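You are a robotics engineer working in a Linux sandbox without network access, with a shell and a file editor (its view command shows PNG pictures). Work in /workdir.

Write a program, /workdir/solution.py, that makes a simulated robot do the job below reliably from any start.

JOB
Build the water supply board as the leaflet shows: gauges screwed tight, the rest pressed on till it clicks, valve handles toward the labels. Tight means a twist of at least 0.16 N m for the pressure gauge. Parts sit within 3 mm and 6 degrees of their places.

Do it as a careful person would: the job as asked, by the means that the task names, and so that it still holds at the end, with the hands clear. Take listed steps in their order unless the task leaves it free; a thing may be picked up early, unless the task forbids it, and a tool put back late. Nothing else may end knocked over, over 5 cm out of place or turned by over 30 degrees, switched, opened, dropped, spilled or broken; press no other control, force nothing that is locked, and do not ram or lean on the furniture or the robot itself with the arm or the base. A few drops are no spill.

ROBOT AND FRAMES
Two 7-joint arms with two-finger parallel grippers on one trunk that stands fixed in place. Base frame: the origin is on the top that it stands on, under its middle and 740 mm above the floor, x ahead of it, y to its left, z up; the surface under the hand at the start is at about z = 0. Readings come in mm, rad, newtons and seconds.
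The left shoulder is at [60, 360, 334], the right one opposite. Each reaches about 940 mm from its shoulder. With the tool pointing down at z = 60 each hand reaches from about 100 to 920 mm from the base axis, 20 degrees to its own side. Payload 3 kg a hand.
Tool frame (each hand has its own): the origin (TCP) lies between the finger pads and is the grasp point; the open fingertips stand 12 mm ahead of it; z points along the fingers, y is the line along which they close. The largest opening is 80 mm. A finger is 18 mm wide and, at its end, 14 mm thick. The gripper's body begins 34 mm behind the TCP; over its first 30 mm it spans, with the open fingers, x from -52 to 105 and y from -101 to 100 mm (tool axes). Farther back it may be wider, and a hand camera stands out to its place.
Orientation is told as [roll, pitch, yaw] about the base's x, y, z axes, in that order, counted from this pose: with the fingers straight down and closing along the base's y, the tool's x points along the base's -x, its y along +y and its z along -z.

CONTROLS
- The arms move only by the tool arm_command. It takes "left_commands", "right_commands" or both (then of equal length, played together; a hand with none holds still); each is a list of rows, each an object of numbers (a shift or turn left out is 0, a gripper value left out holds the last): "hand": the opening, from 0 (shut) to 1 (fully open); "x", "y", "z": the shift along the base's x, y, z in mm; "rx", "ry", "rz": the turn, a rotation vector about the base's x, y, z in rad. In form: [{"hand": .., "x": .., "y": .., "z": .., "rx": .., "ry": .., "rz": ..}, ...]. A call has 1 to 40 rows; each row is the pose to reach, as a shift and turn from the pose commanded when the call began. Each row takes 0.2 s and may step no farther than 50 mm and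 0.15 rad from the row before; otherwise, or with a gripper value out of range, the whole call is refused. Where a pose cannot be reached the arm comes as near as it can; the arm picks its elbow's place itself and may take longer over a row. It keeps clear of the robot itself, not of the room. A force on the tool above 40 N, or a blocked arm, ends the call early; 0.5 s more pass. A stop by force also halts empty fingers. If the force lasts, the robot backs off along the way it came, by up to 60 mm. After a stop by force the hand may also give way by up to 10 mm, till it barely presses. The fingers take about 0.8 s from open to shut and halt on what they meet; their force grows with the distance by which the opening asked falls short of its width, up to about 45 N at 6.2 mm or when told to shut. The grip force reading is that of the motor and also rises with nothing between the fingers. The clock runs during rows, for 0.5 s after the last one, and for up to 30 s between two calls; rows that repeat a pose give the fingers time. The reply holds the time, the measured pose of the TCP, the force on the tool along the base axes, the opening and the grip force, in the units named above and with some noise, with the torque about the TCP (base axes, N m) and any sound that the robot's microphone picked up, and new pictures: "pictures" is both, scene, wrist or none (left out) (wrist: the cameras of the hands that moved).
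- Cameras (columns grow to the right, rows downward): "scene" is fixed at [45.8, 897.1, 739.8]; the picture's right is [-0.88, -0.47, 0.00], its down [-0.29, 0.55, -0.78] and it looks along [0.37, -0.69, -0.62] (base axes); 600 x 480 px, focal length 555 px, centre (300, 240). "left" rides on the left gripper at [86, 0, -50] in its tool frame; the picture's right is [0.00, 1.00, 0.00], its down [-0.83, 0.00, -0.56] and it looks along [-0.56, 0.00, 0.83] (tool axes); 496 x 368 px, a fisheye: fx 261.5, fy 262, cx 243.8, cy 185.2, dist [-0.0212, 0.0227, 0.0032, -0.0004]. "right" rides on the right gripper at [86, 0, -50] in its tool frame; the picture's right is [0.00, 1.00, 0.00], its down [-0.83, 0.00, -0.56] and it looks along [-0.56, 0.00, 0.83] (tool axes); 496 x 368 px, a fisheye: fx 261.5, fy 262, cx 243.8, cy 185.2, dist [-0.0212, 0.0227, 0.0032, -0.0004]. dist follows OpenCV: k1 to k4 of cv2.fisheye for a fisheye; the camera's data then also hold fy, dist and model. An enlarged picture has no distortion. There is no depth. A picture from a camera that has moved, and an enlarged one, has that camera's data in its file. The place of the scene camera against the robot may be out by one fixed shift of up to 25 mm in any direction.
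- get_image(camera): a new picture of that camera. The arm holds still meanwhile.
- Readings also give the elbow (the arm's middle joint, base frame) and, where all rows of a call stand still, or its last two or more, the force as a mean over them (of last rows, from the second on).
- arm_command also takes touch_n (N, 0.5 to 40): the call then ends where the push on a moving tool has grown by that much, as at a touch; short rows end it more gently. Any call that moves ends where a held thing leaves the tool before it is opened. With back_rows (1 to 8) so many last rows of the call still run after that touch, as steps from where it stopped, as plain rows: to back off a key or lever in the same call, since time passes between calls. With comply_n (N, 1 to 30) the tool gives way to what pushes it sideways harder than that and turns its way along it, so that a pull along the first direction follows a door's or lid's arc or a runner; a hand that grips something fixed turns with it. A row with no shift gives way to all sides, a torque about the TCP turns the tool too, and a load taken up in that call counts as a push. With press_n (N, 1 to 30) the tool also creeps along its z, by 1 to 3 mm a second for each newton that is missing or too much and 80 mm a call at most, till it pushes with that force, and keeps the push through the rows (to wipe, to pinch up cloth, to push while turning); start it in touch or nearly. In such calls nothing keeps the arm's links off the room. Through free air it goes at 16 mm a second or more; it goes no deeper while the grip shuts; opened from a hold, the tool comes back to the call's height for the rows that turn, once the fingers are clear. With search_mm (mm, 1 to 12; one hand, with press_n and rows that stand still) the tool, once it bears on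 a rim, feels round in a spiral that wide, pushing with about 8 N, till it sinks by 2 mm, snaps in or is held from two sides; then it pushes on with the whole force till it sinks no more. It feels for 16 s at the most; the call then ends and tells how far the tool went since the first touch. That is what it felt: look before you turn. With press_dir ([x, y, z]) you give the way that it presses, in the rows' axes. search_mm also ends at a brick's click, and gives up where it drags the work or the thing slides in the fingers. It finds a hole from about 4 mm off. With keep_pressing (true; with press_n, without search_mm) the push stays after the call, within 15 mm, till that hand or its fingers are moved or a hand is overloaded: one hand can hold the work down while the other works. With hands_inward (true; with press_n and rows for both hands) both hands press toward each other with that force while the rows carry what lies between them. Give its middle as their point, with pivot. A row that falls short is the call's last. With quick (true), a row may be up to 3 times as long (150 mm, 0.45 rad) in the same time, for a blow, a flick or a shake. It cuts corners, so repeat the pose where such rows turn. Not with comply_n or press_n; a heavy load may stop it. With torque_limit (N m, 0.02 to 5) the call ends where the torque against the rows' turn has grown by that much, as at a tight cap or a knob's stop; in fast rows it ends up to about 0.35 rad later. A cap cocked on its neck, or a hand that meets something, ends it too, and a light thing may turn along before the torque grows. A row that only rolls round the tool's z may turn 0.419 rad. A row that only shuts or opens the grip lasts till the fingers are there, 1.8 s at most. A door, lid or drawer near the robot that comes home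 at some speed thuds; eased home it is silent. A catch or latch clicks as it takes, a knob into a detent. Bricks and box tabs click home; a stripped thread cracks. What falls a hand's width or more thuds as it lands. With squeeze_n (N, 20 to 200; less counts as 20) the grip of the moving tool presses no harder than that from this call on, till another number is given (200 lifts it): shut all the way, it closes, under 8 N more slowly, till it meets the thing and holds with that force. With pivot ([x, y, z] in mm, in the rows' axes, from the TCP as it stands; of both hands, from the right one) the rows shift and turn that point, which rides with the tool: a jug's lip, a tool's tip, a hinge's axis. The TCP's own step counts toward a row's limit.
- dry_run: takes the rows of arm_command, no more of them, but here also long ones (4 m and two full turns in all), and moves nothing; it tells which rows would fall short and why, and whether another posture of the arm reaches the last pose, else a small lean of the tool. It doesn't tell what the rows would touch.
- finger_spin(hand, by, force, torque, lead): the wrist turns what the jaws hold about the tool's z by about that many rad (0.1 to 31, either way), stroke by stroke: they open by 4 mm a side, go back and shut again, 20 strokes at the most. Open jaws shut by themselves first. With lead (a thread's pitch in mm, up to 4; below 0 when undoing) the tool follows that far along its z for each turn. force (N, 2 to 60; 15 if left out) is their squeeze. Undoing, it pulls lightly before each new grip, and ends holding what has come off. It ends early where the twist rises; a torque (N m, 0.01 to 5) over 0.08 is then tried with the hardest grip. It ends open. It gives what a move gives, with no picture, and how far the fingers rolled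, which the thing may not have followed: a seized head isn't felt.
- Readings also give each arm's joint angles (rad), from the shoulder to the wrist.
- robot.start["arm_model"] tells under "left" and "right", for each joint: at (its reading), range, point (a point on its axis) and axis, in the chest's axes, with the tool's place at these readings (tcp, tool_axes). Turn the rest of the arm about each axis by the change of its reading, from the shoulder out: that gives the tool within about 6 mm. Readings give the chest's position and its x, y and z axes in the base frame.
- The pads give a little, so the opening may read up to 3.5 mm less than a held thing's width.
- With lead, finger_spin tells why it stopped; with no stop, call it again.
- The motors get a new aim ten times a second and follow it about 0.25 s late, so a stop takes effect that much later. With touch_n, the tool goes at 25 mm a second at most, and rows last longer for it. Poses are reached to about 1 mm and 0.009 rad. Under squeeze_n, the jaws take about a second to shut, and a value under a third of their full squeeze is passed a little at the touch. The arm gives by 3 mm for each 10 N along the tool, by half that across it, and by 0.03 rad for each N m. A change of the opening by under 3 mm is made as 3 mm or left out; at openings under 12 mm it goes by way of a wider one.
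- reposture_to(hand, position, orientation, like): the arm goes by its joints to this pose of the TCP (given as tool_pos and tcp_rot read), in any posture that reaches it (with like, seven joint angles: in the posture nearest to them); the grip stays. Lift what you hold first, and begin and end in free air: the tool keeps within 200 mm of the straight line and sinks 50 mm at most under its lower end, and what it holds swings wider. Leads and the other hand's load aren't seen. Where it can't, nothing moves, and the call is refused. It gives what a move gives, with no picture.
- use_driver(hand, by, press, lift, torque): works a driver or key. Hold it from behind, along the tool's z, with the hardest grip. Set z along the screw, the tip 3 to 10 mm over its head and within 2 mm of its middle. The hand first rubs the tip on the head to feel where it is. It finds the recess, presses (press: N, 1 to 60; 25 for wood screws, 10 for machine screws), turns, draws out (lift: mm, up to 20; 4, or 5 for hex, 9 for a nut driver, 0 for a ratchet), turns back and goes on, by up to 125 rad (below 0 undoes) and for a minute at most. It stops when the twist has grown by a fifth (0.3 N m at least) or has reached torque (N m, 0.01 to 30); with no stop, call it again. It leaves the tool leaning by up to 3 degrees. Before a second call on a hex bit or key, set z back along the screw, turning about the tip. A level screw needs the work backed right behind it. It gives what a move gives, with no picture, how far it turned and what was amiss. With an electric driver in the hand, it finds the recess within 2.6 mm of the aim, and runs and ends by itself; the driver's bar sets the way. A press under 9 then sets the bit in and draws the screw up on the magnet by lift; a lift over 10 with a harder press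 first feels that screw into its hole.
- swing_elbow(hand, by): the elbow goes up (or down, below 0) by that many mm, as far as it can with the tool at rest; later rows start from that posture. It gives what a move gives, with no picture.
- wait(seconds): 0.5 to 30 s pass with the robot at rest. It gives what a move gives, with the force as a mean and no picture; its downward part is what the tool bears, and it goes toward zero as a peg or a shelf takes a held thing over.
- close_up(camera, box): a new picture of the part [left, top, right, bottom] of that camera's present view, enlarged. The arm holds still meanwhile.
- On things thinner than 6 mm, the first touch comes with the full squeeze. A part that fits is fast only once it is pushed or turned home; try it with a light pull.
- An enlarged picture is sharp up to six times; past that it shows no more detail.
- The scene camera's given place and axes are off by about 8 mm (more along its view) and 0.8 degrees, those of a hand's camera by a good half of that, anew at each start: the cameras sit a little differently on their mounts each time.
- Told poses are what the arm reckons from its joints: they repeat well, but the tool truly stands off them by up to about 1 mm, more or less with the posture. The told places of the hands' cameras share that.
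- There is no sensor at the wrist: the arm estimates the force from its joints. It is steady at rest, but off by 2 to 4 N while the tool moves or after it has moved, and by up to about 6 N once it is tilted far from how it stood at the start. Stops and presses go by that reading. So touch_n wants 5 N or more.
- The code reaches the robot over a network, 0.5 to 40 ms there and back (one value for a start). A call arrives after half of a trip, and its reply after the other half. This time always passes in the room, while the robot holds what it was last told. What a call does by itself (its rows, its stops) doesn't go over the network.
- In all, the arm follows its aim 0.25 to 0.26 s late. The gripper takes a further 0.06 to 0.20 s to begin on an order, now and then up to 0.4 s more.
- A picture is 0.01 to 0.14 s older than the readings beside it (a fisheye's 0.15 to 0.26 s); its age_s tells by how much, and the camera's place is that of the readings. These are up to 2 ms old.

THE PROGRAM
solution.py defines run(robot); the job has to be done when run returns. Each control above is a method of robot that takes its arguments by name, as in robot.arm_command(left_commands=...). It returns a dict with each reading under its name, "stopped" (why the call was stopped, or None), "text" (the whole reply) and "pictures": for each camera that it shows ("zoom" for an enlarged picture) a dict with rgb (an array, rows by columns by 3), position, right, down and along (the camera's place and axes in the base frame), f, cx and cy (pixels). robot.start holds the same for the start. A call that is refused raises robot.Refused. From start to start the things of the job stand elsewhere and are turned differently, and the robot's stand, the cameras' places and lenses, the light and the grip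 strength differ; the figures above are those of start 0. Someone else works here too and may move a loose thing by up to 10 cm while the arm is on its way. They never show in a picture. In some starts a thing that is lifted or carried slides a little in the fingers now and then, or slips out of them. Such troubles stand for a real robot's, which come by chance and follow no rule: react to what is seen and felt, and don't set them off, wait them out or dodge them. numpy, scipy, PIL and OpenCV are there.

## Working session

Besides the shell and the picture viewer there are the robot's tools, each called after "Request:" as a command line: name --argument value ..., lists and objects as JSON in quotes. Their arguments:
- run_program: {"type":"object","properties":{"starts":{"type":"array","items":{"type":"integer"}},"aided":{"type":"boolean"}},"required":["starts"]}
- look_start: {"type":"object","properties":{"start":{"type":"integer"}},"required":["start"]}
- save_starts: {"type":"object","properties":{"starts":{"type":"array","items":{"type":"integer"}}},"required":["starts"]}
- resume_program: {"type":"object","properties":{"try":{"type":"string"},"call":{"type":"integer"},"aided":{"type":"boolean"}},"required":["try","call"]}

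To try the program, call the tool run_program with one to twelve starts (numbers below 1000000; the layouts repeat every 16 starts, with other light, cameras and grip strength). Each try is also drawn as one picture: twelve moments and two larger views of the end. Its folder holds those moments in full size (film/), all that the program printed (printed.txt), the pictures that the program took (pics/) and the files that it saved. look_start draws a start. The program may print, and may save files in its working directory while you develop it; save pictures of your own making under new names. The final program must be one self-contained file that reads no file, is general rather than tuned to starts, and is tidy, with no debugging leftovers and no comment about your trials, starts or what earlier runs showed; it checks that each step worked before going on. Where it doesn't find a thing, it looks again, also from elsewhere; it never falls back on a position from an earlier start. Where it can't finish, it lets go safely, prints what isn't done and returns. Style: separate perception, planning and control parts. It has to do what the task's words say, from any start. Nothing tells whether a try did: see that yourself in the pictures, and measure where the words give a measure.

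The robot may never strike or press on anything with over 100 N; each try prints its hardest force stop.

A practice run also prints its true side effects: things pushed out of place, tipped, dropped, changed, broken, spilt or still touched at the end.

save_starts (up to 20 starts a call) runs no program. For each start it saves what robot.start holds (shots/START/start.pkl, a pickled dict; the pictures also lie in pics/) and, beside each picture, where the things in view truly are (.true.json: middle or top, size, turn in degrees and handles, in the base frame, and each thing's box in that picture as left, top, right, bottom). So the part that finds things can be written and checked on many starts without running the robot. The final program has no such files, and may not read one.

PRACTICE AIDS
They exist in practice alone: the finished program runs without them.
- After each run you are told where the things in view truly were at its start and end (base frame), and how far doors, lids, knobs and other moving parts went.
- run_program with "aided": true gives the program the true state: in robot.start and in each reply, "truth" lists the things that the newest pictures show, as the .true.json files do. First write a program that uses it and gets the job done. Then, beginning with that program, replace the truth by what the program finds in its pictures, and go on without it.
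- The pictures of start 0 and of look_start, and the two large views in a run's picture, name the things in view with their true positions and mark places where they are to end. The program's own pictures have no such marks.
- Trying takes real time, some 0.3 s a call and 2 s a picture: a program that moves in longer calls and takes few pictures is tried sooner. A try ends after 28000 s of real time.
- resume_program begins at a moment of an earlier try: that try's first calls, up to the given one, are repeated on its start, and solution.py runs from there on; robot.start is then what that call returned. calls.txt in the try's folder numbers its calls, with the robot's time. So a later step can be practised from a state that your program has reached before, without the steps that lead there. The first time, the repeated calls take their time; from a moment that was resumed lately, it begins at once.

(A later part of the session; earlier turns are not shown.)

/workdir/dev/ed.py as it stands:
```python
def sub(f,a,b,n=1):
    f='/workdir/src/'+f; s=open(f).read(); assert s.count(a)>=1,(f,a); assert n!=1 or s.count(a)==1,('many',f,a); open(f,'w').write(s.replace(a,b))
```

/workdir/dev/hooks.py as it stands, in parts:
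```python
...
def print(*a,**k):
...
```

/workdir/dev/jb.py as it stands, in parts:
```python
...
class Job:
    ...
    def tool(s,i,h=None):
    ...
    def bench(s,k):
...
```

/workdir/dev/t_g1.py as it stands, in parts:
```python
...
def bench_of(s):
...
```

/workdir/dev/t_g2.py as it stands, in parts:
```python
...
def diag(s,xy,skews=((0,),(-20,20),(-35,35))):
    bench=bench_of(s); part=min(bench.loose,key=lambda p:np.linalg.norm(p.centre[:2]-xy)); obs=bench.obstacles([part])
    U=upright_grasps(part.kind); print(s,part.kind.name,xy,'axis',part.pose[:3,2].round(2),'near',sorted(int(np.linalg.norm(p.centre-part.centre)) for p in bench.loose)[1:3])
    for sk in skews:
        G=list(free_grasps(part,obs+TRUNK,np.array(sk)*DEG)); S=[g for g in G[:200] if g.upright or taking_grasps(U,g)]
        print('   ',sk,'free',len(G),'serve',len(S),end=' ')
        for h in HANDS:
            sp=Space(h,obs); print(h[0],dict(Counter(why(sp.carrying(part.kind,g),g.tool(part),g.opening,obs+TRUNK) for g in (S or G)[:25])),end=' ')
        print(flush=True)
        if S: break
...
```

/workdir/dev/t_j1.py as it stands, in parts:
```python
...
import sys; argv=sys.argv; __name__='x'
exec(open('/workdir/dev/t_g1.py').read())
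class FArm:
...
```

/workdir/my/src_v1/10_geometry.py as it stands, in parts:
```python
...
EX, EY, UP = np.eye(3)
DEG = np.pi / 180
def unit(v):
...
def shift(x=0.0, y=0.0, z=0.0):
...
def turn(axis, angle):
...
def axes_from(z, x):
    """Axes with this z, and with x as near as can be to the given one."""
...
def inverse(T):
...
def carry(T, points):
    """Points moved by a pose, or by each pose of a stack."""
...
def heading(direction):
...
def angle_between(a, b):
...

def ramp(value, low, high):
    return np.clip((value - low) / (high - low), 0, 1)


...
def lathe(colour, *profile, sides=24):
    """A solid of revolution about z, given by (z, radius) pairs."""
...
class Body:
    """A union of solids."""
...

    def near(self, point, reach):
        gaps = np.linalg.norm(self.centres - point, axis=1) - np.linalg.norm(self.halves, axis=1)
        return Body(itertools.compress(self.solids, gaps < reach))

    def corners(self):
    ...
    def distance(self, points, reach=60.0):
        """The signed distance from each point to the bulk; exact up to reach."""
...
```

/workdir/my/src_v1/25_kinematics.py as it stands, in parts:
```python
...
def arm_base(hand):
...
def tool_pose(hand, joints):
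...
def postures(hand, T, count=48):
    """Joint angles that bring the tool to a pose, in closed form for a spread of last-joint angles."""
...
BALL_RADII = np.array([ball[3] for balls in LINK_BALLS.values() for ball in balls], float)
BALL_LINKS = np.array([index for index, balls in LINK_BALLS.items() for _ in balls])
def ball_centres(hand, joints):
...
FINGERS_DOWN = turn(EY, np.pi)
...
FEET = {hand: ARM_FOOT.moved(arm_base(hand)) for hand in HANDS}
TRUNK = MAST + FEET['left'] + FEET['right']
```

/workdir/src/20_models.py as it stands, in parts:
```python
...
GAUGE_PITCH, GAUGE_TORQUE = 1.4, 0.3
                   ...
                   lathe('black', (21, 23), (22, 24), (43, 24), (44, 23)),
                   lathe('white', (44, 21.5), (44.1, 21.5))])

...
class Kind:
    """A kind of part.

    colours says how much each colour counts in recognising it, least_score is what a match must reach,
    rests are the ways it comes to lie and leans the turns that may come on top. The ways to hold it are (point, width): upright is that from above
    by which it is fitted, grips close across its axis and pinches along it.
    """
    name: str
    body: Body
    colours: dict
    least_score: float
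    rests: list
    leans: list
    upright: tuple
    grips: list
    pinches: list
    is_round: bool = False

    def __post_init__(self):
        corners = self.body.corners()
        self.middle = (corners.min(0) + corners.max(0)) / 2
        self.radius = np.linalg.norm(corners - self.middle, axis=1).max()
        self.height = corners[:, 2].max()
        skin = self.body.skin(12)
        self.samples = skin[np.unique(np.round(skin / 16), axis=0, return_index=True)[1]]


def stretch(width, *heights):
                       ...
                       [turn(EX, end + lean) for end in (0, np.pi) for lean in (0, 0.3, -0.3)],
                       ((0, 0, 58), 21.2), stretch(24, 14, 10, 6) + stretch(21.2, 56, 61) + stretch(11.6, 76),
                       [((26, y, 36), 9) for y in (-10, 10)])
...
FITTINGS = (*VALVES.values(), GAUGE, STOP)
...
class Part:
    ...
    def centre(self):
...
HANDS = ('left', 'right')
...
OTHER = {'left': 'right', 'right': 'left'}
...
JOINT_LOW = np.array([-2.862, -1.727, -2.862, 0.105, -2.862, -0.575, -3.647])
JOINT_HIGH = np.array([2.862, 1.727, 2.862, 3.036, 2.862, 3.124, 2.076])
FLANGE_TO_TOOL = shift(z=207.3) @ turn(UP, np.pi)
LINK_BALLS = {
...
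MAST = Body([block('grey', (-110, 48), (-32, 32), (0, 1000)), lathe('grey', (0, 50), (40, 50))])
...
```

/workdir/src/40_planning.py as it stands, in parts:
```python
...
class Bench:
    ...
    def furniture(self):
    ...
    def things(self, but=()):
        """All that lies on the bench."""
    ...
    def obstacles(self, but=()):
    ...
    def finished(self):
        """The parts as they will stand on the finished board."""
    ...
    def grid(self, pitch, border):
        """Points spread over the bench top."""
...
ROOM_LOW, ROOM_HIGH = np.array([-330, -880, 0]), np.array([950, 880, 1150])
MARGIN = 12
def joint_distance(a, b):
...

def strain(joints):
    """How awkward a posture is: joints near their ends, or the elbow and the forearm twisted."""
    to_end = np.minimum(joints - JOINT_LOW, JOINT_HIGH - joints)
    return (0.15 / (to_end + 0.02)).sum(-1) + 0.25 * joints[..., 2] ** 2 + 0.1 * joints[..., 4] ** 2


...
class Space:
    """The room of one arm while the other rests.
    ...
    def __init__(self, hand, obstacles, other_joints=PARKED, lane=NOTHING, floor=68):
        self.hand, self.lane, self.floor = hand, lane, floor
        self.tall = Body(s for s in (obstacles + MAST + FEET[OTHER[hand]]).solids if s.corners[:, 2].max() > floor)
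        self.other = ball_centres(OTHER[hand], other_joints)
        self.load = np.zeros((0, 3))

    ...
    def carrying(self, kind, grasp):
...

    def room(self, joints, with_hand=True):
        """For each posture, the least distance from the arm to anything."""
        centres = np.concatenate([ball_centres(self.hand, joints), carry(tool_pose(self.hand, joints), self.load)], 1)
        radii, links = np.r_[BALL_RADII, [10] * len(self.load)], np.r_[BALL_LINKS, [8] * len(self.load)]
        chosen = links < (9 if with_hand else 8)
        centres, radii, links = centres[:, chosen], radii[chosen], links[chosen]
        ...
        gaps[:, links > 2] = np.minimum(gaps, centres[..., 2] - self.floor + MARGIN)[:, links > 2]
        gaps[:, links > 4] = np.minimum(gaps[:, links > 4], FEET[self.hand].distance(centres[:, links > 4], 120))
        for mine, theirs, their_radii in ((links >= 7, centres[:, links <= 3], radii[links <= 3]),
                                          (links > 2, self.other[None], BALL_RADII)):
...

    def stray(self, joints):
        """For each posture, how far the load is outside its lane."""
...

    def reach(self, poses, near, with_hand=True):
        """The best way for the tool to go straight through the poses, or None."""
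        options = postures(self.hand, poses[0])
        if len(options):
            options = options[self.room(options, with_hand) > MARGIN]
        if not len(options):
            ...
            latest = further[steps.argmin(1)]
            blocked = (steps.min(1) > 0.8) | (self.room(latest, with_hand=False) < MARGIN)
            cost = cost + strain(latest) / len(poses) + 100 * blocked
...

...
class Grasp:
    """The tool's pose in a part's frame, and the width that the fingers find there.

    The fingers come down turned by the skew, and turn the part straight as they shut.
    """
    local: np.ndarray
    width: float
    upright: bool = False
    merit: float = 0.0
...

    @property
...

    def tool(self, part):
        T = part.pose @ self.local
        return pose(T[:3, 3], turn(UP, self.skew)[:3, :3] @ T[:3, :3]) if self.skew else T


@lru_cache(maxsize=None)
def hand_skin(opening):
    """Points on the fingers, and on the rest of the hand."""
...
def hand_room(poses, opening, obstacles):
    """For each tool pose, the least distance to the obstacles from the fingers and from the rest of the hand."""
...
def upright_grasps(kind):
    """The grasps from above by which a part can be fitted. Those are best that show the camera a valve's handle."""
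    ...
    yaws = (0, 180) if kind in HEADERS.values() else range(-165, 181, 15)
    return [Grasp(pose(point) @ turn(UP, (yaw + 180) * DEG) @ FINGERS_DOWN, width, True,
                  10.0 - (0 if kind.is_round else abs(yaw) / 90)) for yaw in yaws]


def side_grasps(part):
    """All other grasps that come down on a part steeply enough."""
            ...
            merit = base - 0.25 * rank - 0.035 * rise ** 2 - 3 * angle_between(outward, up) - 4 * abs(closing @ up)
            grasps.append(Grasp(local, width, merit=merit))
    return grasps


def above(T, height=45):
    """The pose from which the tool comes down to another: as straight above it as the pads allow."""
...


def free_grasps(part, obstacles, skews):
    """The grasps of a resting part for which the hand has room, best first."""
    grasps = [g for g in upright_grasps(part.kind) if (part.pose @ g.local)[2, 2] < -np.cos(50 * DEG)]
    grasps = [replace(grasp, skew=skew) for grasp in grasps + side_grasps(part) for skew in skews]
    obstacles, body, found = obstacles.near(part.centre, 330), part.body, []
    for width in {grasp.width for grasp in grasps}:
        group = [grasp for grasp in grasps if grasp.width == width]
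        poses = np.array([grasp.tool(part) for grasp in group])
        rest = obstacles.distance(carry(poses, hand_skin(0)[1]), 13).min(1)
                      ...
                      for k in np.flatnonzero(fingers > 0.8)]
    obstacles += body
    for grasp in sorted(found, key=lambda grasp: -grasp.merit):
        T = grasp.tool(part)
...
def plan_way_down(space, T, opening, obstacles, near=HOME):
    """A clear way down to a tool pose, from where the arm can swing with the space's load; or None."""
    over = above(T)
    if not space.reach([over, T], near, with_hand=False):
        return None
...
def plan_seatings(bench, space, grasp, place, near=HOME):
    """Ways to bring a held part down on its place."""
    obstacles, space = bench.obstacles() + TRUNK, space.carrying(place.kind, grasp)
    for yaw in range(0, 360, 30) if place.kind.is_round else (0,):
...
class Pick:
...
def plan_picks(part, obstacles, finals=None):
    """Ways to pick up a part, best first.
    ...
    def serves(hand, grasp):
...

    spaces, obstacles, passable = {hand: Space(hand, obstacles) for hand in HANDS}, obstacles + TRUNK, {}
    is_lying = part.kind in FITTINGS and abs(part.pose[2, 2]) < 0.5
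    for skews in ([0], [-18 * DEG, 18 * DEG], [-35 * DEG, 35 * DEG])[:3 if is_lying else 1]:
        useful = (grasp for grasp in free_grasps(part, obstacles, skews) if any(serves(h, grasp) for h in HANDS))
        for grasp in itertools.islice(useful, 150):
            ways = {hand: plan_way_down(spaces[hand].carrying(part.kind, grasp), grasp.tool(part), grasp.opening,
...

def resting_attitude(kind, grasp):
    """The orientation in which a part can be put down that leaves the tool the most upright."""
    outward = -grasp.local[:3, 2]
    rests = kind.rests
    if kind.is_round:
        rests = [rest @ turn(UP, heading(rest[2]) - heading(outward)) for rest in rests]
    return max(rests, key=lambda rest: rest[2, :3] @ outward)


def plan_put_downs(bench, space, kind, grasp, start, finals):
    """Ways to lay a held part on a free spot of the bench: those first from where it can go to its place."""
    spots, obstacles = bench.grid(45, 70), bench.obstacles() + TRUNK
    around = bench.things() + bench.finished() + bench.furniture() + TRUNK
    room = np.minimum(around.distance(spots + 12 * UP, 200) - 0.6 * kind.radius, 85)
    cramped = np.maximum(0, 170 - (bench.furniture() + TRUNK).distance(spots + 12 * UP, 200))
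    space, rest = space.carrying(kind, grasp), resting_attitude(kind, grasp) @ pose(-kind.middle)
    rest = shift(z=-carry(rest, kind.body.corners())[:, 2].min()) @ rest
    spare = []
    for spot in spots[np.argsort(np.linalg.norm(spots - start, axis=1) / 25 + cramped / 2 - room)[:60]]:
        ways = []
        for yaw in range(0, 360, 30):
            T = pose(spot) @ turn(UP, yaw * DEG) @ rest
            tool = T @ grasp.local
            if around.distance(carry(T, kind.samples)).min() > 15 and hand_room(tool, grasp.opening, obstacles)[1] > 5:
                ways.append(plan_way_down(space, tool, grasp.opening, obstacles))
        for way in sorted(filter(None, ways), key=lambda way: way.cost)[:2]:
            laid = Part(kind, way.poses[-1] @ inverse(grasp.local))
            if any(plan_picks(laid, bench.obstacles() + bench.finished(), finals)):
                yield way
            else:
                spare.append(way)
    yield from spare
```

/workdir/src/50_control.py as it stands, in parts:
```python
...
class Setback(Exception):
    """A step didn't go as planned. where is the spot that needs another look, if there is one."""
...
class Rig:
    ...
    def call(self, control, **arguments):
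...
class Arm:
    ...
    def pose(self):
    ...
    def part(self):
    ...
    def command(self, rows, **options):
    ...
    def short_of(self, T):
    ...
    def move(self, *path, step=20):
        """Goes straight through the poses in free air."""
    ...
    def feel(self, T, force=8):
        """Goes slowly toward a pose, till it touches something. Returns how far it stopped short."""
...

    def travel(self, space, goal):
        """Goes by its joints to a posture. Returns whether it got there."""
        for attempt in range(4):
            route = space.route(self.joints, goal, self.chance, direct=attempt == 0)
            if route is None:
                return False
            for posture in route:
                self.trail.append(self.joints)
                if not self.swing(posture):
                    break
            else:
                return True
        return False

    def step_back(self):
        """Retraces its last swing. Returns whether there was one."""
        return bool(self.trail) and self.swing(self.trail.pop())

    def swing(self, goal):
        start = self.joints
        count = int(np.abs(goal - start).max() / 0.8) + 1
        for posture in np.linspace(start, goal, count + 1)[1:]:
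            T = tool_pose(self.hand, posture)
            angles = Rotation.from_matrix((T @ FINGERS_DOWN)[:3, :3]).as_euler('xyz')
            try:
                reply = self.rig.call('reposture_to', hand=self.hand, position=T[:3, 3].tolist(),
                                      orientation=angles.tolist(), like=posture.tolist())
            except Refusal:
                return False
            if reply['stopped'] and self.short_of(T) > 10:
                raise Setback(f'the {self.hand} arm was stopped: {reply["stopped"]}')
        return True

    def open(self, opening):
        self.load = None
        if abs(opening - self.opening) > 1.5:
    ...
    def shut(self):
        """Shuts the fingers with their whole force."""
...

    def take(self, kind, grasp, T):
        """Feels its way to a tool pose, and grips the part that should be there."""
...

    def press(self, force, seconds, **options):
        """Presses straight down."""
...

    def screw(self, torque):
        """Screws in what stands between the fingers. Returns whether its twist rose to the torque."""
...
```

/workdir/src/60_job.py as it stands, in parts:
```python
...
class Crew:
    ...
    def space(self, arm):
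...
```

```bash
cd /workdir; export OMP_NUM_THREADS=1 OPENBLAS_NUM_THREADS=1; cat > dev/t_g3.py <<'E'
import sys; argv=sys.argv; __name__='x'
exec(open('/workdir/dev/t_g1.py').read())
for a in argv[1:]:
    s,x,y=map(int,a.split(',')); bench=bench_of(s); part=min(bench.loose,key=lambda p:np.linalg.norm(p.centre[:2]-(x,y)))
    obs=(bench.obstacles([part])+TRUNK).near(part.centre,330)
    G=[replace(g,skew=k*DEG,spare=7) for g in side_grasps(part) for k in (0,-18,18,-35,35)]
    rows=[]
    for key in {(g.width,g.skew) for g in G}:
        gs=[g for g in G if (g.width,g.skew)==key]; P=np.array([g.tool(part) for g in gs]); f,r=hand_room(P,gs[0].opening,obs)
        rows+=[(min(a+2,b),a,b,g) for a,b,g in zip(f,r,gs)]
    print(a)
    for _,f,r,g in sorted(rows,key=lambda x:-x[0])[:6]:
        T=g.tool(part); who=[]
        for pts in hand_skin(round(g.opening)):
            W=carry(T,pts); d=obs.distance(W); k=d.argmin(); who.append((pts[k].round().astype(int).tolist(),carry(inverse(bench.board),W[k]).round().astype(int).tolist()))
        print('  ',round(f,1),round(r,1),'w',g.width,'skew',round(g.skew/DEG),'lean',round(angle_between(T[:3,2],-UP)/DEG),who)
E
python dev/t_g3.py 0,523,184 2,454,5 8,517,216 9,511,-6 11,522,202 14,518,63
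```

```text
0,523,184
   -1.2 2.0 w 31 skew 18 lean 45 [([-9, -38, 12], [192, 228, -1]), ([-52, -6, -51], [117, 196, 13])]
   3.4 -0.2 w 31 skew 18 lean 45 [([-9, -38, 12], [188, 229, 3]), ([-52, -6, -51], [113, 197, 18])]
   -2.2 -0.2 w 31 skew 0 lean 45 [([9, -34, 12], [210, 219, 16]), ([-52, 19, -51], [110, 195, 18])]
   1.3 -0.4 w 31 skew 18 lean 45 [([-9, -38, 12], [190, 228, 1]), ([-52, -6, -51], [115, 197, 16])]
   -3.2 -0.4 w 31 skew 0 lean 30 [([-9, 34, 12], [211, 218, 14]), ([79, -17, -43], [97, 202, 18])]
   -4.1 -0.2 w 31 skew 35 lean 45 [([9, 42, 12], [212, 156, 16]), ([-52, -19, -51], [110, 188, 18])]
2,454,5
   1.6 1.5 w 31 skew 35 lean 24 [([-9, 42, 12], [171, 204, 20]), ([105, -17, -43], [66, 112, 20])]
   2.4 -0.7 w 31 skew 0 lean 31 [([-9, 34, 12], [157, 131, 2]), ([105, -17, -43], [236, 142, 113])]
   1.0 -1.1 w 31 skew 18 lean 38 [([-9, 38, 12], [168, 125, 1]), ([-52, 19, -38], [103, 143, 17])]
   0.6 -1.1 w 31 skew 35 lean 38 [([-9, 42, 12], [179, 123, 1]), ([-52, 19, -38], [111, 125, 17])]
   1.0 -1.1 w 31 skew -18 lean 38 [([-9, 38, 12], [147, 132, 1]), ([-52, 19, -38], [106, 185, 17])]
   -0.4 -1.2 w 31 skew 35 lean 24 [([9, -42, 12], [179, 121, 0]), ([105, -17, -43], [67, 112, 17])]
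8,517,216
   3.7 0.1 w 31 skew 18 lean 45 [([-9, 38, 12], [181, 135, 4]), ([-52, 19, -51], [107, 156, 18])]
   6.2 -0.4 w 31 skew 18 lean 23 [([9, -38, 12], [178, 134, 6]), ([-52, 19, -38], [217, 190, 76])]
   4.5 -0.6 w 31 skew 18 lean 38 [([-9, 38, 12], [180, 135, 4]), ([105, -17, -43], [239, 188, 117])]
   2.4 -1.1 w 31 skew 0 lean 45 [([9, -34, 12], [206, 200, 16]), ([-52, 19, -38], [114, 176, 9])]
   2.5 -1.2 w 31 skew 35 lean 45 [([9, 42, 12], [206, 137, 16]), ([-52, -19, -38], [114, 174, 9])]
   0.5 -2.0 w 31 skew 35 lean 45 [([9, 42, 12], [208, 136, 14]), ([-52, -6, -51], [110, 159, 16])]
9,511,-6
   5.4 0.9 w 31 skew 0 lean 38 [([-9, -34, 12], [165, 129, 5]), ([-52, -19, -38], [108, 95, 19])]
   3.0 -1.5 w 31 skew 0 lean 38 [([-9, -34, 12], [167, 129, 3]), ([-52, -19, -38], [110, 95, 16])]
   6.2 -2.0 w 31 skew -35 lean 23 [([-9, 42, 12], [202, 133, 14]), ([-18, 101, -34], [211, 192, 60])]
   0.1 -3.7 w 31 skew 0 lean 45 [([-9, -34, 12], [170, 130, 0]), ([-6, -101, -34], [121, 185, 35])]
   0.2 -3.7 w 31 skew 0 lean 38 [([-9, -34, 12], [169, 130, 0]), ([-6, -101, -34], [124, 186, 39])]
   4.4 -3.7 w 31 skew -35 lean 23 [([9, 42, 12], [187, 138, 4]), ([-18, 101, -34], [212, 193, 57])]
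11,522,202
   -2.1 -2.5 w 24 skew 35 lean 45 [([9, -23, 12], [221, 223, 17]), ([-52, 19, -51], [138, 274, 19])]
   -6.1 -2.5 w 24 skew 35 lean 45 [([9, -23, 12], [221, 219, 17]), ([-52, 19, -51], [138, 270, 19])]
   -4.2 -4.6 w 24 skew 35 lean 45 [([9, -23, 12], [221, 221, 15]), ([-52, 19, -51], [138, 272, 17])]
   -6.7 -4.9 w 24 skew 35 lean 45 [([9, -23, 12], [221, 218, 12]), ([-52, 19, -51], [138, 269, 14])]
   5.6 -4.9 w 31 skew 0 lean 23 [([-9, 19, 12], [203, 226, 14]), ([-52, 6, -38], [223, 213, 76])]
   -3.0 -5.1 w 31 skew -18 lean 30 [([11, -49, -29], [149, 170, 40]), ([105, -6, -57], [74, 243, 17])]
14,518,63
   4.5 0.1 w 31 skew 0 lean 45 [([-9, -34, 12], [187, 202, 4]), ([-52, 19, -38], [115, 158, 9])]
   -2.2 -0.1 w 31 skew -18 lean 45 [([9, -38, 12], [210, 197, 17]), ([-52, 19, -38], [115, 178, 9])]
   4.5 -0.5 w 31 skew 18 lean 45 [([-9, -38, 12], [176, 206, 4]), ([-52, -19, -38], [115, 175, 9])]
   2.3 -1.3 w 31 skew 18 lean 45 [([-9, -38, 12], [178, 206, 2]), ([-52, -19, -51], [107, 173, 17])]
   2.3 -1.3 w 31 skew 0 lean 45 [([-9, -34, 12], [189, 202, 2]), ([-52, -19, -51], [113, 196, 17])]
   5.2 -1.7 w 31 skew 0 lean 38 [([-9, -34, 12], [186, 202, 5]), ([105, -17, -43], [240, 178, 118])]
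```

```bash
cd /workdir; export OMP_NUM_THREADS=1 OPENBLAS_NUM_THREADS=1; cat > dev/t_g4.py <<'E'
import sys; argv=sys.argv; __name__='x'
exec(open('/workdir/dev/t_g1.py').read())
rng=np.random.default_rng(0)
for a in argv[1:]:
    s,x,y=map(int,a.split(',')); bench=bench_of(s); part=min(bench.loose,key=lambda p:np.linalg.norm(p.centre[:2]-(x,y)))
    obs=(bench.obstacles([part])+TRUNK).near(part.centre,330); ax=part.pose[:3,2]; h0=heading(ax)
    def tool(v,flip):
        lean,skew,rise,lat=v
        c=np.array([np.cos(h0+skew),np.sin(h0+skew),0]); n=np.cross(c,UP); n*=-np.sign(n[0]); out=UP*np.cos(lean)+n*np.sin(lean); side=UP*np.sin(lean)-n*np.cos(lean)
        return pose(carry(part.pose,(0,0,15.5))+rise*out+lat*side,axes_from(-out,flip*side))
    lo=np.array([0,-.5,2,-5]); hi=np.array([60*DEG,.5,10,5])
    for flip in (1,-1):
        V=rng.uniform(lo,hi,(1500,4))
        for it in range(4):
            P=np.array([tool(v,flip) for v in V]); f,r=hand_room(P,46,obs); m=np.minimum(f+2,r); k=np.argsort(-m)[:10]; best=V[k[0]],f[k[0]],r[k[0]]
            V=np.r_[V[k],(V[k].repeat(30,0)+rng.normal(0,.07,(300,4))*(hi-lo)).clip(lo,hi)]
        v,f,r=best; print(a,flip,'lean %.0f skew %.0f rise %.1f lat %.1f fingers %.1f rest %.1f'%(v[0]/DEG,v[1]/DEG,v[2],v[3],f,r))
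E
python dev/t_g4.py 0,523,184 2,454,5 2,456,67 8,517,216 9,511,-6 11,522,202 14,518,63
```

```text
0,523,184 1 lean 43 skew 19 rise 10.0 lat 3.7 fingers 4.0 rest 4.9
0,523,184 -1 lean 30 skew -2 rise 8.9 lat -5.0 fingers -2.1 rest -0.2
2,454,5 1 lean 36 skew 21 rise 9.8 lat 3.2 fingers 4.3 rest 5.5
2,454,5 -1 lean 19 skew 28 rise 10.0 lat -5.0 fingers 6.6 rest 9.1
2,456,67 1 lean 31 skew -28 rise 10.0 lat 2.7 fingers 5.2 rest 7.0
2,456,67 -1 lean 25 skew -20 rise 10.0 lat 3.0 fingers 8.1 rest 7.7
8,517,216 1 lean 43 skew 24 rise 8.3 lat 5.0 fingers 5.6 rest 4.4
8,517,216 -1 lean 22 skew 17 rise 9.5 lat -2.6 fingers 4.8 rest 0.4
9,511,-6 1 lean 37 skew 3 rise 10.0 lat 0.2 fingers 5.6 rest 1.9
9,511,-6 -1 lean 21 skew -27 rise 10.0 lat -3.3 fingers 6.1 rest 4.3
11,522,202 1 lean 39 skew 2 rise 9.7 lat 4.1 fingers 3.9 rest -3.0
11,522,202 -1 lean 23 skew 2 rise 10.0 lat -4.5 fingers 4.9 rest -0.8
14,518,63 1 lean 43 skew 7 rise 8.9 lat 4.9 fingers 7.2 rest 6.1
14,518,63 -1 lean 23 skew 18 rise 9.9 lat -5.0 fingers 4.9 rest 0.4
```

```bash
cd /workdir; cp -r src my/src_v2; cat > /tmp/e1.py <<'E'
exec(open('/workdir/dev/ed.py').read())
# geometry
sub('10_geometry.py','''def ramp(value, low, high):''','''def roll_pitch_yaw(T):
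    yaw = heading(T[:3, 0])
    R = turn(UP, -yaw) @ T
    return np.array([np.arctan2(-R[1, 2], R[1, 1]), np.arctan2(-R[2, 0], R[0, 0]), yaw])


def ramp(value, low, high):''')
sub('10_geometry.py','''    def near(self, point, reach):''','''    def grown(self, border):
        return Body(replace(s, half=s.half + border) for s in self.solids)

    def near(self, point, reach):''')
# models
sub('20_models.py',"((0, 0, 58), 21.2), stretch(24, 14, 10, 6) + stretch(21.2, 56, 61) + stretch(11.6, 76),","((0, 0, 58), 24), stretch(24, 14, 10, 6, 56, 61) + stretch(11.6, 76),")
sub('20_models.py',"lathe('white', (44, 21.5), (44.1, 21.5))","lathe('white', (44, 21.8), (44.1, 21.8))")
sub('20_models.py','''    colours says how much each colour counts in recognising it, least_score is what a match must reach,
    rests are the ways it comes to lie and leans the turns that may come on top. The ways to hold it are (point, width): upright is that from above
    by which it is fitted, grips close across its axis and pinches along it.''','''    colours says how much each colour counts in recognising it, least_score is what a match must reach,
    rests are the ways it comes to lie and leans the turns that may come on top. The ways to hold it are
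    (point, width): upright is that from above by which it is fitted, grips close across its axis and
    pinches along it.''')
sub('20_models.py',"FLANGE_TO_TOOL =","JOINT_SLACK = np.array([0.08, 0.08, 0.08, 0.13, 0.08, 0.08, 0.08])\nFLANGE_TO_TOOL =")
sub('25_kinematics.py',"TRUNK = MAST + FEET['left'] + FEET['right']","""TRUNK = MAST + FEET['left'] + FEET['right']
# The robot won't take a hand close to the columns of its arms.
COLUMNS = Body(s for foot in FEET.values() for s in foot.solids if s.is_round).grown(27)
KEEP_OFF = TRUNK + COLUMNS""")
# planning
P='40_planning.py'
sub(P,'''def strain(joints):
    """How awkward a posture is: joints near their ends, or the elbow and the forearm twisted."""
    to_end = np.minimum(joints - JOINT_LOW, JOINT_HIGH - joints)
    return (0.15 / (to_end + 0.02)).sum(-1)''','''def to_end(joints):
    return np.minimum(joints - JOINT_LOW, JOINT_HIGH - joints)


def strain(joints):
    """How awkward a posture is: joints near their ends, or the elbow and the forearm twisted."""
    return (0.15 / (to_end(joints) + 0.02)).sum(-1)''')
sub(P,'''        gaps[:, links > 4] = np.minimum(gaps[:, links > 4], FEET[self.hand].distance(centres[:, links > 4], 120))
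''','''        for mine, body in ((links > 4, FEET[self.hand]), (links == 8, COLUMNS)):
            if mine.any():
                gaps[:, mine] = np.minimum(gaps[:, mine], body.distance(centres[:, mine], 120))
''')
sub(P,'''    def reach(self, poses, near, with_hand=True):
        """The best way for the tool to go straight through the poses, or None."""
        options = postures(self.hand, poses[0])
        if len(options):
            options = options[self.room(options, with_hand) > MARGIN]''','''    def reach(self, poses, near, from_transit=True):
        """The best way for the tool to go straight through the poses, or None."""
        options = postures(self.hand, poses[0])
        options = options[(to_end(options) > JOINT_SLACK * from_transit).all(1)]
        if len(options):
            options = options[self.room(options, with_hand=from_transit) > MARGIN]''')
sub(P,"space.reach([over, T], near, with_hand=False)","space.reach([over, T], near, from_transit=False)")
sub(P,'''    """The tool's pose in a part's frame, and the width that the fingers find there.

    The fingers come down turned by the skew, and turn the part straight as they shut.
    """
    local: np.ndarray
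    width: float
''','''    """The tool's pose in a part's frame, the point that the fingers shut on and the width that they find there.

    The fingers come down turned by the skew, and as a rule turn the part straight as they shut.
    """
    local: np.ndarray
    point: tuple
    width: float
''')
sub(P,'''        T = part.pose @ self.local
        return pose(T[:3, 3], turn(UP, self.skew)[:3, :3] @ T[:3, :3]) if self.skew else T
''','''        T = part.pose @ self.local
        if not self.skew:
            return T
        pivot = carry(part.pose, self.point)
        return pose(pivot) @ turn(UP, self.skew) @ pose(-pivot) @ T
''')
sub(P,"@ FINGERS_DOWN, width, True,","@ FINGERS_DOWN, point, width, True,")
sub(P,"grasps.append(Grasp(local, width, merit=merit))","grasps.append(Grasp(local, point, width, merit=merit))")
sub(P,'''def above(T, height=45):''','''def cramped_grasps(part, obstacles):
    """Grasps for a lying part in a tight spot, found by varying those that leave the hand the most room."""
    chance, up = np.random.default_rng(0), unit(part.pose[2, :3] * (1, 1, 0))
    low, high = np.array([(-55 * DEG, 55 * DEG), (-28 * DEG, 28 * DEG), (3, 10), (-5, 5)]).T
    holds = [(hold, UP) for hold in part.kind.grips] + [(hold, np.cross(up, UP)) for hold in part.kind.pinches]
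    for ((point, width), across), flip in itertools.product(holds, (1, -1)):
        level = pose(point, axes_from(-up, flip * across))
        trials = chance.uniform(low, high, (300, 4))
        for _ in range(5):
            grasps = [Grasp(level @ turn(EY, lean) @ shift(aside, 0, -rise), point, width, skew=skew,
                            merit=-4 * abs(skew) - 0.2 * rise) for lean, skew, rise, aside in trials]
            fingers, rest = hand_room(np.array([grasp.tool(part) for grasp in grasps]), width + 15, obstacles)
            merits = np.minimum(np.minimum(fingers + 2, rest), 6) + [0.3 * grasp.merit for grasp in grasps]
            best = np.argsort(-merits)[:8]
            if merits[best[0]] < -12:
                break
            scatter = chance.normal(0, 0.07, (8, 15, 4)) * (high - low)
            trials = np.r_[trials[best], (trials[best, None] + scatter).reshape(-1, 4).clip(low, high)]
        yield from (grasps[k] for k in best)


def candidate_grasps(part, obstacles):
    """Batches of grasps for a resting part, the plainest first."""
    plain = [grasp for grasp in upright_grasps(part.kind) if grasp.tool(part)[2, 2] < -np.cos(50 * DEG)]
    plain += side_grasps(part)
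    yield plain
    if part.kind in FITTINGS and abs(part.pose[2, 2]) < 0.5:
        yield [replace(grasp, skew=skew) for grasp in plain for skew in (-18 * DEG, 18 * DEG)]
        yield list(cramped_grasps(part, obstacles))
        yield [replace(grasp, skew=skew) for grasp in plain for skew in (-35 * DEG, 35 * DEG)]


def above(T, height=45):''')
sub(P,'''def free_grasps(part, obstacles, skews):
    """The grasps of a resting part for which the hand has room, best first."""
    grasps = [g for g in upright_grasps(part.kind) if (part.pose @ g.local)[2, 2] < -np.cos(50 * DEG)]
    grasps = [replace(grasp, skew=skew) for grasp in grasps + side_grasps(part) for skew in skews]
    obstacles, body, found = obstacles.near(part.centre, 330), part.body, []
    for width in {grasp.width for grasp in grasps}:
        group = [grasp for grasp in grasps if grasp.width == width]
''','''def free_grasps(part, obstacles, grasps):
    """Those of the grasps for which the hand has room, best first."""
    body, found = part.body, []
    for opening in {round(grasp.opening) for grasp in grasps}:
        group = [grasp for grasp in grasps if round(grasp.opening) == opening]
''')
sub(P,"    obstacles += body\n    for grasp in sorted","    obstacles = obstacles + body\n    for grasp in sorted")
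sub(P,'''    spaces, obstacles, passable = {hand: Space(hand, obstacles) for hand in HANDS}, obstacles + TRUNK, {}
    is_lying = part.kind in FITTINGS and abs(part.pose[2, 2]) < 0.5
    for skews in ([0], [-18 * DEG, 18 * DEG], [-35 * DEG, 35 * DEG])[:3 if is_lying else 1]:
        useful = (grasp for grasp in free_grasps(part, obstacles, skews) if any(serves(h, grasp) for h in HANDS))
''','''    spaces, obstacles, passable = {hand: Space(hand, obstacles) for hand in HANDS}, obstacles + KEEP_OFF, {}
    nearby = obstacles.near(part.centre, 330)
    for grasps in candidate_grasps(part, nearby):
        useful = (grasp for grasp in free_grasps(part, nearby, grasps) if any(serves(h, grasp) for h in HANDS))
''')
sub(P,"obstacles, space = bench.obstacles() + TRUNK, space.carrying(place.kind, grasp)","obstacles = bench.obstacles([bench.fitted.get(place)]) + KEEP_OFF\n    space = space.carrying(place.kind, grasp)")
sub(P,"spots, obstacles = bench.grid(45, 70), bench.obstacles() + TRUNK","spots, obstacles = bench.grid(45, 70), bench.obstacles() + KEEP_OFF")
E
python /tmp/e1.py; sed -i 's/free_grasps(part,obs+TRUNK,np.array(sk)\*DEG)/free_grasps(part,(obs+KEEP_OFF).near(part.centre,330),sk)/; s/for sk in skews:/for k,sk in enumerate(candidate_grasps(part,(obs+KEEP_OFF).near(part.centre,330))):/; s/print(.   .,sk,/print("   ",k,/; s/g.opening,obs+TRUNK)/g.opening,obs+KEEP_OFF)/' dev/t_g2.py
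export OMP_NUM_THREADS=1 OPENBLAS_NUM_THREADS=1; time python dev/t_g2.py 0,523,184 2,454,5 2,456,67 8,517,216 9,511,-6 11,522,202 14,518,63 7,466,187
```

```text
0 end stop (523, 184) axis [ 0.31  0.95 -0.  ] near [121, 187]
    0 free 0 serve 0 l {} r {} 
    1 free 0 serve 0 l {} r {} 
    2 free 10 serve 0 l {'room0': 10} r {'room0': 10} 
    3 free 0 serve 0 l {} r {} 
2 end stop (454, 5) axis [-0.32 -0.94 -0.13] near [61, 145]
    0 free 0 serve 0 l {} r {} 
    1 free 0 serve 0 l {} r {} 
    2 free 32 serve 0 l {'ok': 25} r {'ok': 25} 
    3 free 0 serve 0 l {} r {} 
2 end stop (456, 67) axis [-0.42 -0.9  -0.08] near [61, 122]
    0 free 0 serve 0 l {} r {} 
    1 free 0 serve 0 l {} r {} 
    2 free 35 serve 3 l {'ok': 3} r {'ok': 3} 
8 end stop (517, 216) axis [-0.34 -0.94 -0.  ] near [116, 175]
    0 free 0 serve 0 l {} r {} 
    1 free 0 serve 0 l {} r {} 
    2 free 14 serve 0 l {'ok': 14} r {'ok': 14} 
    3 free 0 serve 0 l {} r {} 
9 end stop (511, -6) axis [-0.3   0.95 -0.  ] near [107, 210]
    0 free 0 serve 0 l {} r {} 
    1 free 0 serve 0 l {} r {} 
    2 free 8 serve 0 l {'ok': 8} r {'ok': 8} 
    3 free 0 serve 0 l {} r {} 
11 end stop (522, 202) axis [-0.04 -1.    0.  ] near [77, 118]
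    0 free 0 serve 0 l {} r {} 
    1 free 0 serve 0 l {} r {} 
    2 free 0 serve 0 l {} r {} 
    3 free 0 serve 0 l {} r {} 
14 end stop (518, 63) axis [ 0.13  0.99 -0.  ] near [121, 166]
    0 free 0 serve 0 l {} r {} 
    1 free 0 serve 0 l {} r {} 
    2 free 16 serve 0 l {'ok': 14, 'room0': 2} r {'ok': 14, 'room0': 2} 
    3 free 0 serve 0 l {} r {} 
7 end stop (466, 187) axis [-0.69  0.72 -0.03] near [67, 88]
    0 free 0 serve 0 l {} r {} 
    1 free 5 serve 0 l {'ok': 5} r {'ok': 5} 
    2 free 32 serve 0 l {'ok': 25} r {'ok': 25} 
    3 free 0 serve 0 l {} r {} 
real	1m0.290s
user	0m56.869s
sys	0m1.055s
```

```bash
cd /workdir; cat > /tmp/e2.py <<'E'
exec(open('/workdir/dev/ed.py').read())
P='40_planning.py'
s=open('/workdir/src/'+P).read()
a=s.index('    def room(self, joints, with_hand=True):'); b=s.index('    def stray(self, joints):')
s=s[:a]+'''    def room(self, joints, in_transit=True):
        """For each posture, the least distance from the arm to anything; at work, the hand doesn't count."""
        centres = np.concatenate([ball_centres(self.hand, joints), carry(tool_pose(self.hand, joints), self.load)], 1)
        radii, links = np.r_[BALL_RADII, [10] * len(self.load)], np.r_[BALL_LINKS, [8] * len(self.load)]
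        chosen = links < (9 if in_transit else 8)
        centres, radii, links = centres[:, chosen], radii[chosen], links[chosen]
        gaps = np.minimum((centres - ROOM_LOW).min(-1), (ROOM_HIGH - centres).min(-1))
        if in_transit:
            gaps[:, links > 2] = np.minimum(gaps, centres[..., 2] - self.floor + MARGIN)[:, links > 2]
        for mine, body in ((links > 0, self.tall), (links > 4, FEET[self.hand]),
                           (links == 8, COLUMNS) if in_transit else (links > 5, self.low)):
            gaps[:, mine] = np.minimum(gaps[:, mine], body.distance(centres[:, mine], 120))
        for mine, theirs, their_radii in ((links >= 7, centres[:, links <= 3], radii[links <= 3]),
                                          (links > 2, self.other[None], BALL_RADII)):
            apart = np.linalg.norm(centres[:, mine, None] - theirs[:, None], axis=-1) - their_radii
            gaps[:, mine] = np.minimum(gaps[:, mine], apart.min(-1))
        return (gaps - radii).min(1)

'''+s[b:]
open('/workdir/src/'+P,'w').write(s)
sub(P,'''        self.tall = Body(s for s in (obstacles + MAST + FEET[OTHER[hand]]).solids if s.corners[:, 2].max() > floor)
''','''        solids = (obstacles + MAST + FEET[OTHER[hand]]).solids
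        self.tall = Body(s for s in solids if s.corners[:, 2].max() > floor)
        self.low = Body(s for s in solids if floor / 2 < s.corners[:, 2].max() <= floor)
''')
sub(P,"self.room(options, with_hand=from_transit)","self.room(options, from_transit)")
sub(P,"self.room(latest, with_hand=False)","self.room(latest, in_transit=False)")
sub(P,'''        if in_transit:
            gaps[:, links > 2] = np.minimum(gaps, centres[..., 2] - self.floor + MARGIN)[:, links > 2]
''','''        floor = self.floor - MARGIN if in_transit else self.floor / 2 - MARGIN
        gaps[:, links > 2] = np.minimum(gaps, centres[..., 2] - floor)[:, links > 2]
''')
sub(P,"(links > 5, self.low)","(links > 2, self.low)")
E
python /tmp/e2.py; export OMP_NUM_THREADS=1 OPENBLAS_NUM_THREADS=1; time python dev/t_g2.py 0,523,184 14,518,63
```

```text
0 end stop (523, 184) axis [ 0.31  0.95 -0.  ] near [121, 187]
    0 free 0 serve 0 l {} r {} 
    1 free 0 serve 0 l {} r {} 
    2 free 10 serve 0 l {'ok': 8, 'room0': 2} r {'ok': 8, 'room0': 2} 
    3 free 0 serve 0 l {} r {} 
14 end stop (518, 63) axis [ 0.13  0.99 -0.  ] near [121, 166]
    0 free 0 serve 0 l {} r {} 
    1 free 0 serve 0 l {} r {} 
    2 free 16 serve 0 l {'ok': 16} r {'ok': 16} 
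    3 free 0 serve 0 l {} r {} 
real	0m14.411s
user	0m13.377s
sys	0m0.353s
```

```bash
cd /workdir; cat > /tmp/e3.py <<'E'
exec(open('/workdir/dev/ed.py').read())
def between(f,a,b,new):
    p='/workdir/src/'+f; s=open(p).read(); i=s.index(a); j=s.index(b,i) if b else len(s); open(p,'w').write(s[:i]+new+s[j:])
P='40_planning.py'
between(P,'def resting_attitude(kind, grasp):',None,'''def resting_attitude(kind, grasp):
    """The orientation in which a part can be put down that leaves the tool the most upright."""
    outward = -grasp.local[:3, 2]
    rests = kind.rests
    if kind.is_round:
        rests = [rest @ turn(UP, heading(rest[2]) - heading(outward)) for rest in rests]
    return max(rests, key=lambda rest: rest[2, :3] @ outward - 0.2 * (0.2 < abs(rest[2, 2]) < 0.9))


def plan_put_downs(bench, space, kind, grasp, start, finals):
    """Ways to lay a held part on a free spot of the bench: those first from where it can go to its place."""
    spots, obstacles = bench.grid(45, 70), bench.obstacles() + KEEP_OFF
    around = bench.things() + bench.finished() + bench.furniture() + TRUNK
    room = np.minimum(around.distance(spots + 12 * UP, 200) - 0.6 * kind.radius, 85)
    cramped = ramp((bench.furniture() + MAST).distance(spots + 12 * UP, 200), 170, 0)
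    reach = np.linalg.norm(spots - arm_base(space.hand)[:3, 3], axis=1)
    awkward = ramp(COLUMNS.distance(spots, 300), 260, 60) + ramp(reach, 720, 900)
    space, rest = space.carrying(kind, grasp), resting_attitude(kind, grasp) @ pose(-kind.middle)
    rest = shift(z=-carry(rest, kind.body.corners())[:, 2].min()) @ rest
    spare = []
    for spot in spots[np.argsort(np.linalg.norm(spots - start, axis=1) / 25 + 80 * (cramped + awkward) - room)[:80]]:
        ways = []
        for yaw in range(0, 360, 30):
            T = pose(spot) @ turn(UP, yaw * DEG) @ rest
            tool = T @ grasp.local
            if around.distance(carry(T, kind.samples)).min() > 15 and hand_room(tool, grasp.opening, obstacles)[1] > 4:
                ways.append(plan_way_down(space, tool, grasp.opening, obstacles))
        for way in sorted(filter(None, ways), key=lambda way: way.cost)[:2]:
            laid = Part(kind, way.poses[-1] @ inverse(grasp.local))
            if len(spare) > 20 or any(plan_picks(laid, bench.obstacles() + bench.finished(), finals)):
                yield way
            else:
                spare.append(way)
    yield from spare
''')
C='50_control.py'
between(C,'    def travel(self, space, goal):','    def open(self, opening):','''    def travel(self, space, goal):
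        """Goes by its joints to a posture. Returns whether it got there."""
        for attempt in range(4):
            route = space.route(self.joints, goal, self.chance, direct=attempt == 0)
            if route is None:
                return False
            for start, end in zip([self.joints, *route], route):
                self.trail.append(self.joints)
                if not self.swing(start, end):
                    break
            else:
                return True
        return False

    def step_back(self):
        """Retraces its last swing. Returns whether there was one."""
        return bool(self.trail) and self.swing(self.joints, self.trail.pop())

    def swing(self, start, end):
        """Goes from one posture to another in short steps. Returns whether it could keep to that line."""
        line = np.linspace(start, end, int(np.abs(end - start).max() / 0.8) + 2)
        for last, posture in zip(line, line[1:]):
            if joint_distance(self.joints, last) > 0.3:
                return False
            T = tool_pose(self.hand, posture)
            try:
                reply = self.rig.call('reposture_to', hand=self.hand, position=T[:3, 3].tolist(),
                                      orientation=roll_pitch_yaw(T @ FINGERS_DOWN).tolist(), like=posture.tolist())
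            except Refusal:
                return False
            if reply['stopped'] and self.short_of(T) > 10:
                raise Setback(f'the {self.hand} arm was stopped: {reply["stopped"]}')
        return True

''')
between(C,'    def take(self, kind, grasp, T):','    def press(self, force','''    def take(self, part, grasp):
        """Feels its way to a part, and grips it."""
        T = grasp.tool(part)
        if self.feel(T) > 2.5:
            raise Setback(f'the {self.hand} hand touched something on its way to the {part.kind.name}', part.centre)
        self.shut()
        width = self.opening
        if not -3.5 < width - grasp.width < 3.5 + 24 * abs(grasp.skew):
            self.open(grasp.opening)
            raise Setback(f'the {self.hand} hand shut to {width:.0f} mm on the {part.kind.name}', part.centre)
        if width > grasp.width + 3.5:
            grasp = replace(grasp, local=inverse(part.pose) @ T, width=width, upright=False)
        self.load, self.grasp = part.kind, replace(grasp, skew=0.0, spare=12.0)

    def let_go(self):
        """Lowers what it holds till that bears on something, lets go and rises clear."""
        start = self.pose
        self.feel(shift(z=-start[2, 3]) @ start, 10)
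        self.open(self.grasp.opening)
        self.move(pose(start[:3, 3], self.pose[:3, :3]))

''')
between(C,'    def screw(self, torque):',None,'''    def screw(self, angle, torque):
        """Screws what stands between the fingers in, or out. Returns how far it turned, and whether it got tight."""
        self.load, turned = None, 0.0
        for _ in range(4):
            reply = self.rig.call('finger_spin', hand=self.hand, by=angle - turned, force=20, torque=torque,
                                  lead=np.copysign(GAUGE_PITCH, angle))
            turned += np.copysign(float(reply.get('fingers rolled', 0)), angle)
            if reply['stopped'] or abs(turned) > abs(angle) - 0.2:
                break
        return turned, 'rose to the torque' in reply['text']

    def twist(self, angle, torque):
        """Turns what it grips about the vertical, unless that takes more than the torque."""
        self.command(self.rows([turn(UP, angle) @ pose(axes=self.pose[:3, :3]) + pose(self.pose[:3, 3]) - np.eye(4)], 20),
                     torque_limit=torque)
''')
E
python /tmp/e3.py; grep -n "fingers rolled" -r dev/*.py | head -3; grep -h "finger_spin\]" runs/026_start4/log.txt | tail -2 | cut -c1-600; ls runs/02[0-2]*/; grep -l "fingers rolled" runs/0[12]*/printed.txt
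```

```text
1196  1848  1777     [finger_spin] stops so far: 1, the hardest at 40 N | fingers rolled: 12.008 | strokes: 5
1197  1887  1812     [finger_spin] stopped: the twist at the wrist rose to the torque asked for stops so far: 1, the hardest at 40 N | fingers rolled: 6.318 | strokes: 4 | stopped: the twist at the wrist rose to the torque asked for
runs/020_start7/:
calls.txt
film
film.png
log.pkl
pics
printed.txt
solution.py

runs/021_start7/:
calls.txt
film
film.png
log.pkl
pics
printed.txt
solution.py

runs/022_start7/:
calls.txt
film
film.png
pics
printed.txt
solution.py
runs/019_start7/printed.txt
runs/020_start7/printed.txt
```

```bash
cd /workdir; grep -h -B1 -A1 "fingers rolled" runs/019_start7/printed.txt runs/020_start7/printed.txt | cut -c1-420 | head -30; grep -n "rolled" runs/020_start7/solution.py | head -3
```

```text
[('pressure gauge', [386.0, 114.0, 96.0], -10.0, 0), ('pressure gauge', [374.0, 306.0, 31.0], -8.0, 0)]
spin t 69.4 p [386.0, 113.0, 102.8] rot [0.005, 0.002, 3.13] F [-0.3, 0.2, 0.5] M [-0.08, -0.19, -0.06] w 71.1 0.1 stop None {'fingers rolled': 6.301, 'strokes': 3}
[('pressure gauge', [386.0, 113.0, 92.0], -10.0, 0), ('pressure gauge', [374.0, 306.0, 31.0], -8.0, 0)]
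spin t 100.7 p [386.6, 112.8, 101.0] rot [0.005, 0.002, 3.103] F [-0.9, -0.6, 0.7] M [-0.11, -0.18, 0.08] w 71.1 0.1 stop None {'fingers rolled': 6.301, 'strokes': 4}
[('pressure gauge', [386.0, 113.0, 90.0], -11.0, 0), ('pressure gauge', [374.0, 306.0, 31.0], -8.0, 0)]
spin t 131.8 p [386.2, 113.0, 99.2] rot [0.01, 0.003, 3.086] F [-0.2, -0.1, -0.2] M [0.02, -0.07, 0.04] w 71.1 0.0 stop None {'fingers rolled': 6.301, 'strokes': 4}
[('pressure gauge', [386.0, 113.0, 89.0], -12.0, 0), ('pressure gauge', [374.0, 306.0, 31.0], -8.0, 0)]
spin t 145.3 p [386.1, 112.9, 98.9] rot [0.009, 0.005, 2.835] F [-0.9, 0.4, 1.1] M [-0.24, -0.26, -0.13] w 71.1 0.1 stop the twist at the wrist rose to the torque asked for {'fingers rolled': 0.017, 'strokes': 2}
[('pressure gauge', [386.0, 113.0, 89.0], -28.0, 0), ('pressure gauge', [374.0, 306.0, 31.0], -8.0, 0)]
--
spin t 158.9 p [386.3, 112.6, 99.2] rot [0.005, 0.007, 2.65] F [-1.8, 1.7, 0.6] M [-0.21, -0.21, -0.09] w 71.3 0.1 stop the twist at the wrist rose to the torque asked for {'fingers rolled': 0.035, 'strokes': 2}
[('pressure gauge', [386.0, 113.0, 89.0], -33.0, 0), ('pressure gauge', [374.0, 306.0, 31.0], -8.0, 0)]
spin t 174.2 p [386.3, 112.4, 99.4] rot [0.003, 0.009, 2.292] F [-0.5, 0.2, 1.3] M [-0.02, -0.09, -0.15] w 71.5 0.0 stop the twist at the wrist rose to the torque asked for {'fingers rolled': 0.279, 'strokes': 2}
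[('pressure gauge', [386.0, 113.0, 89.0], -32.0, 0), ('pressure gauge', [374.0, 306.0, 31.0], -8.0, 0)]
spin t 190.7 p [386.4, 112.2, 100.3] rot [0.002, 0.011, 1.85] F [-0.8, -0.3, 0.5] M [0.03, -0.21, -0.04] w 71.3 0.0 stop None {'fingers rolled': 1.501, 'strokes': 2}
[('pressure gauge', [386.0, 113.0, 89.0], -35.0, 0), ('pressure gauge', [374.0, 306.0, 31.0], -8.0, 0)]
```

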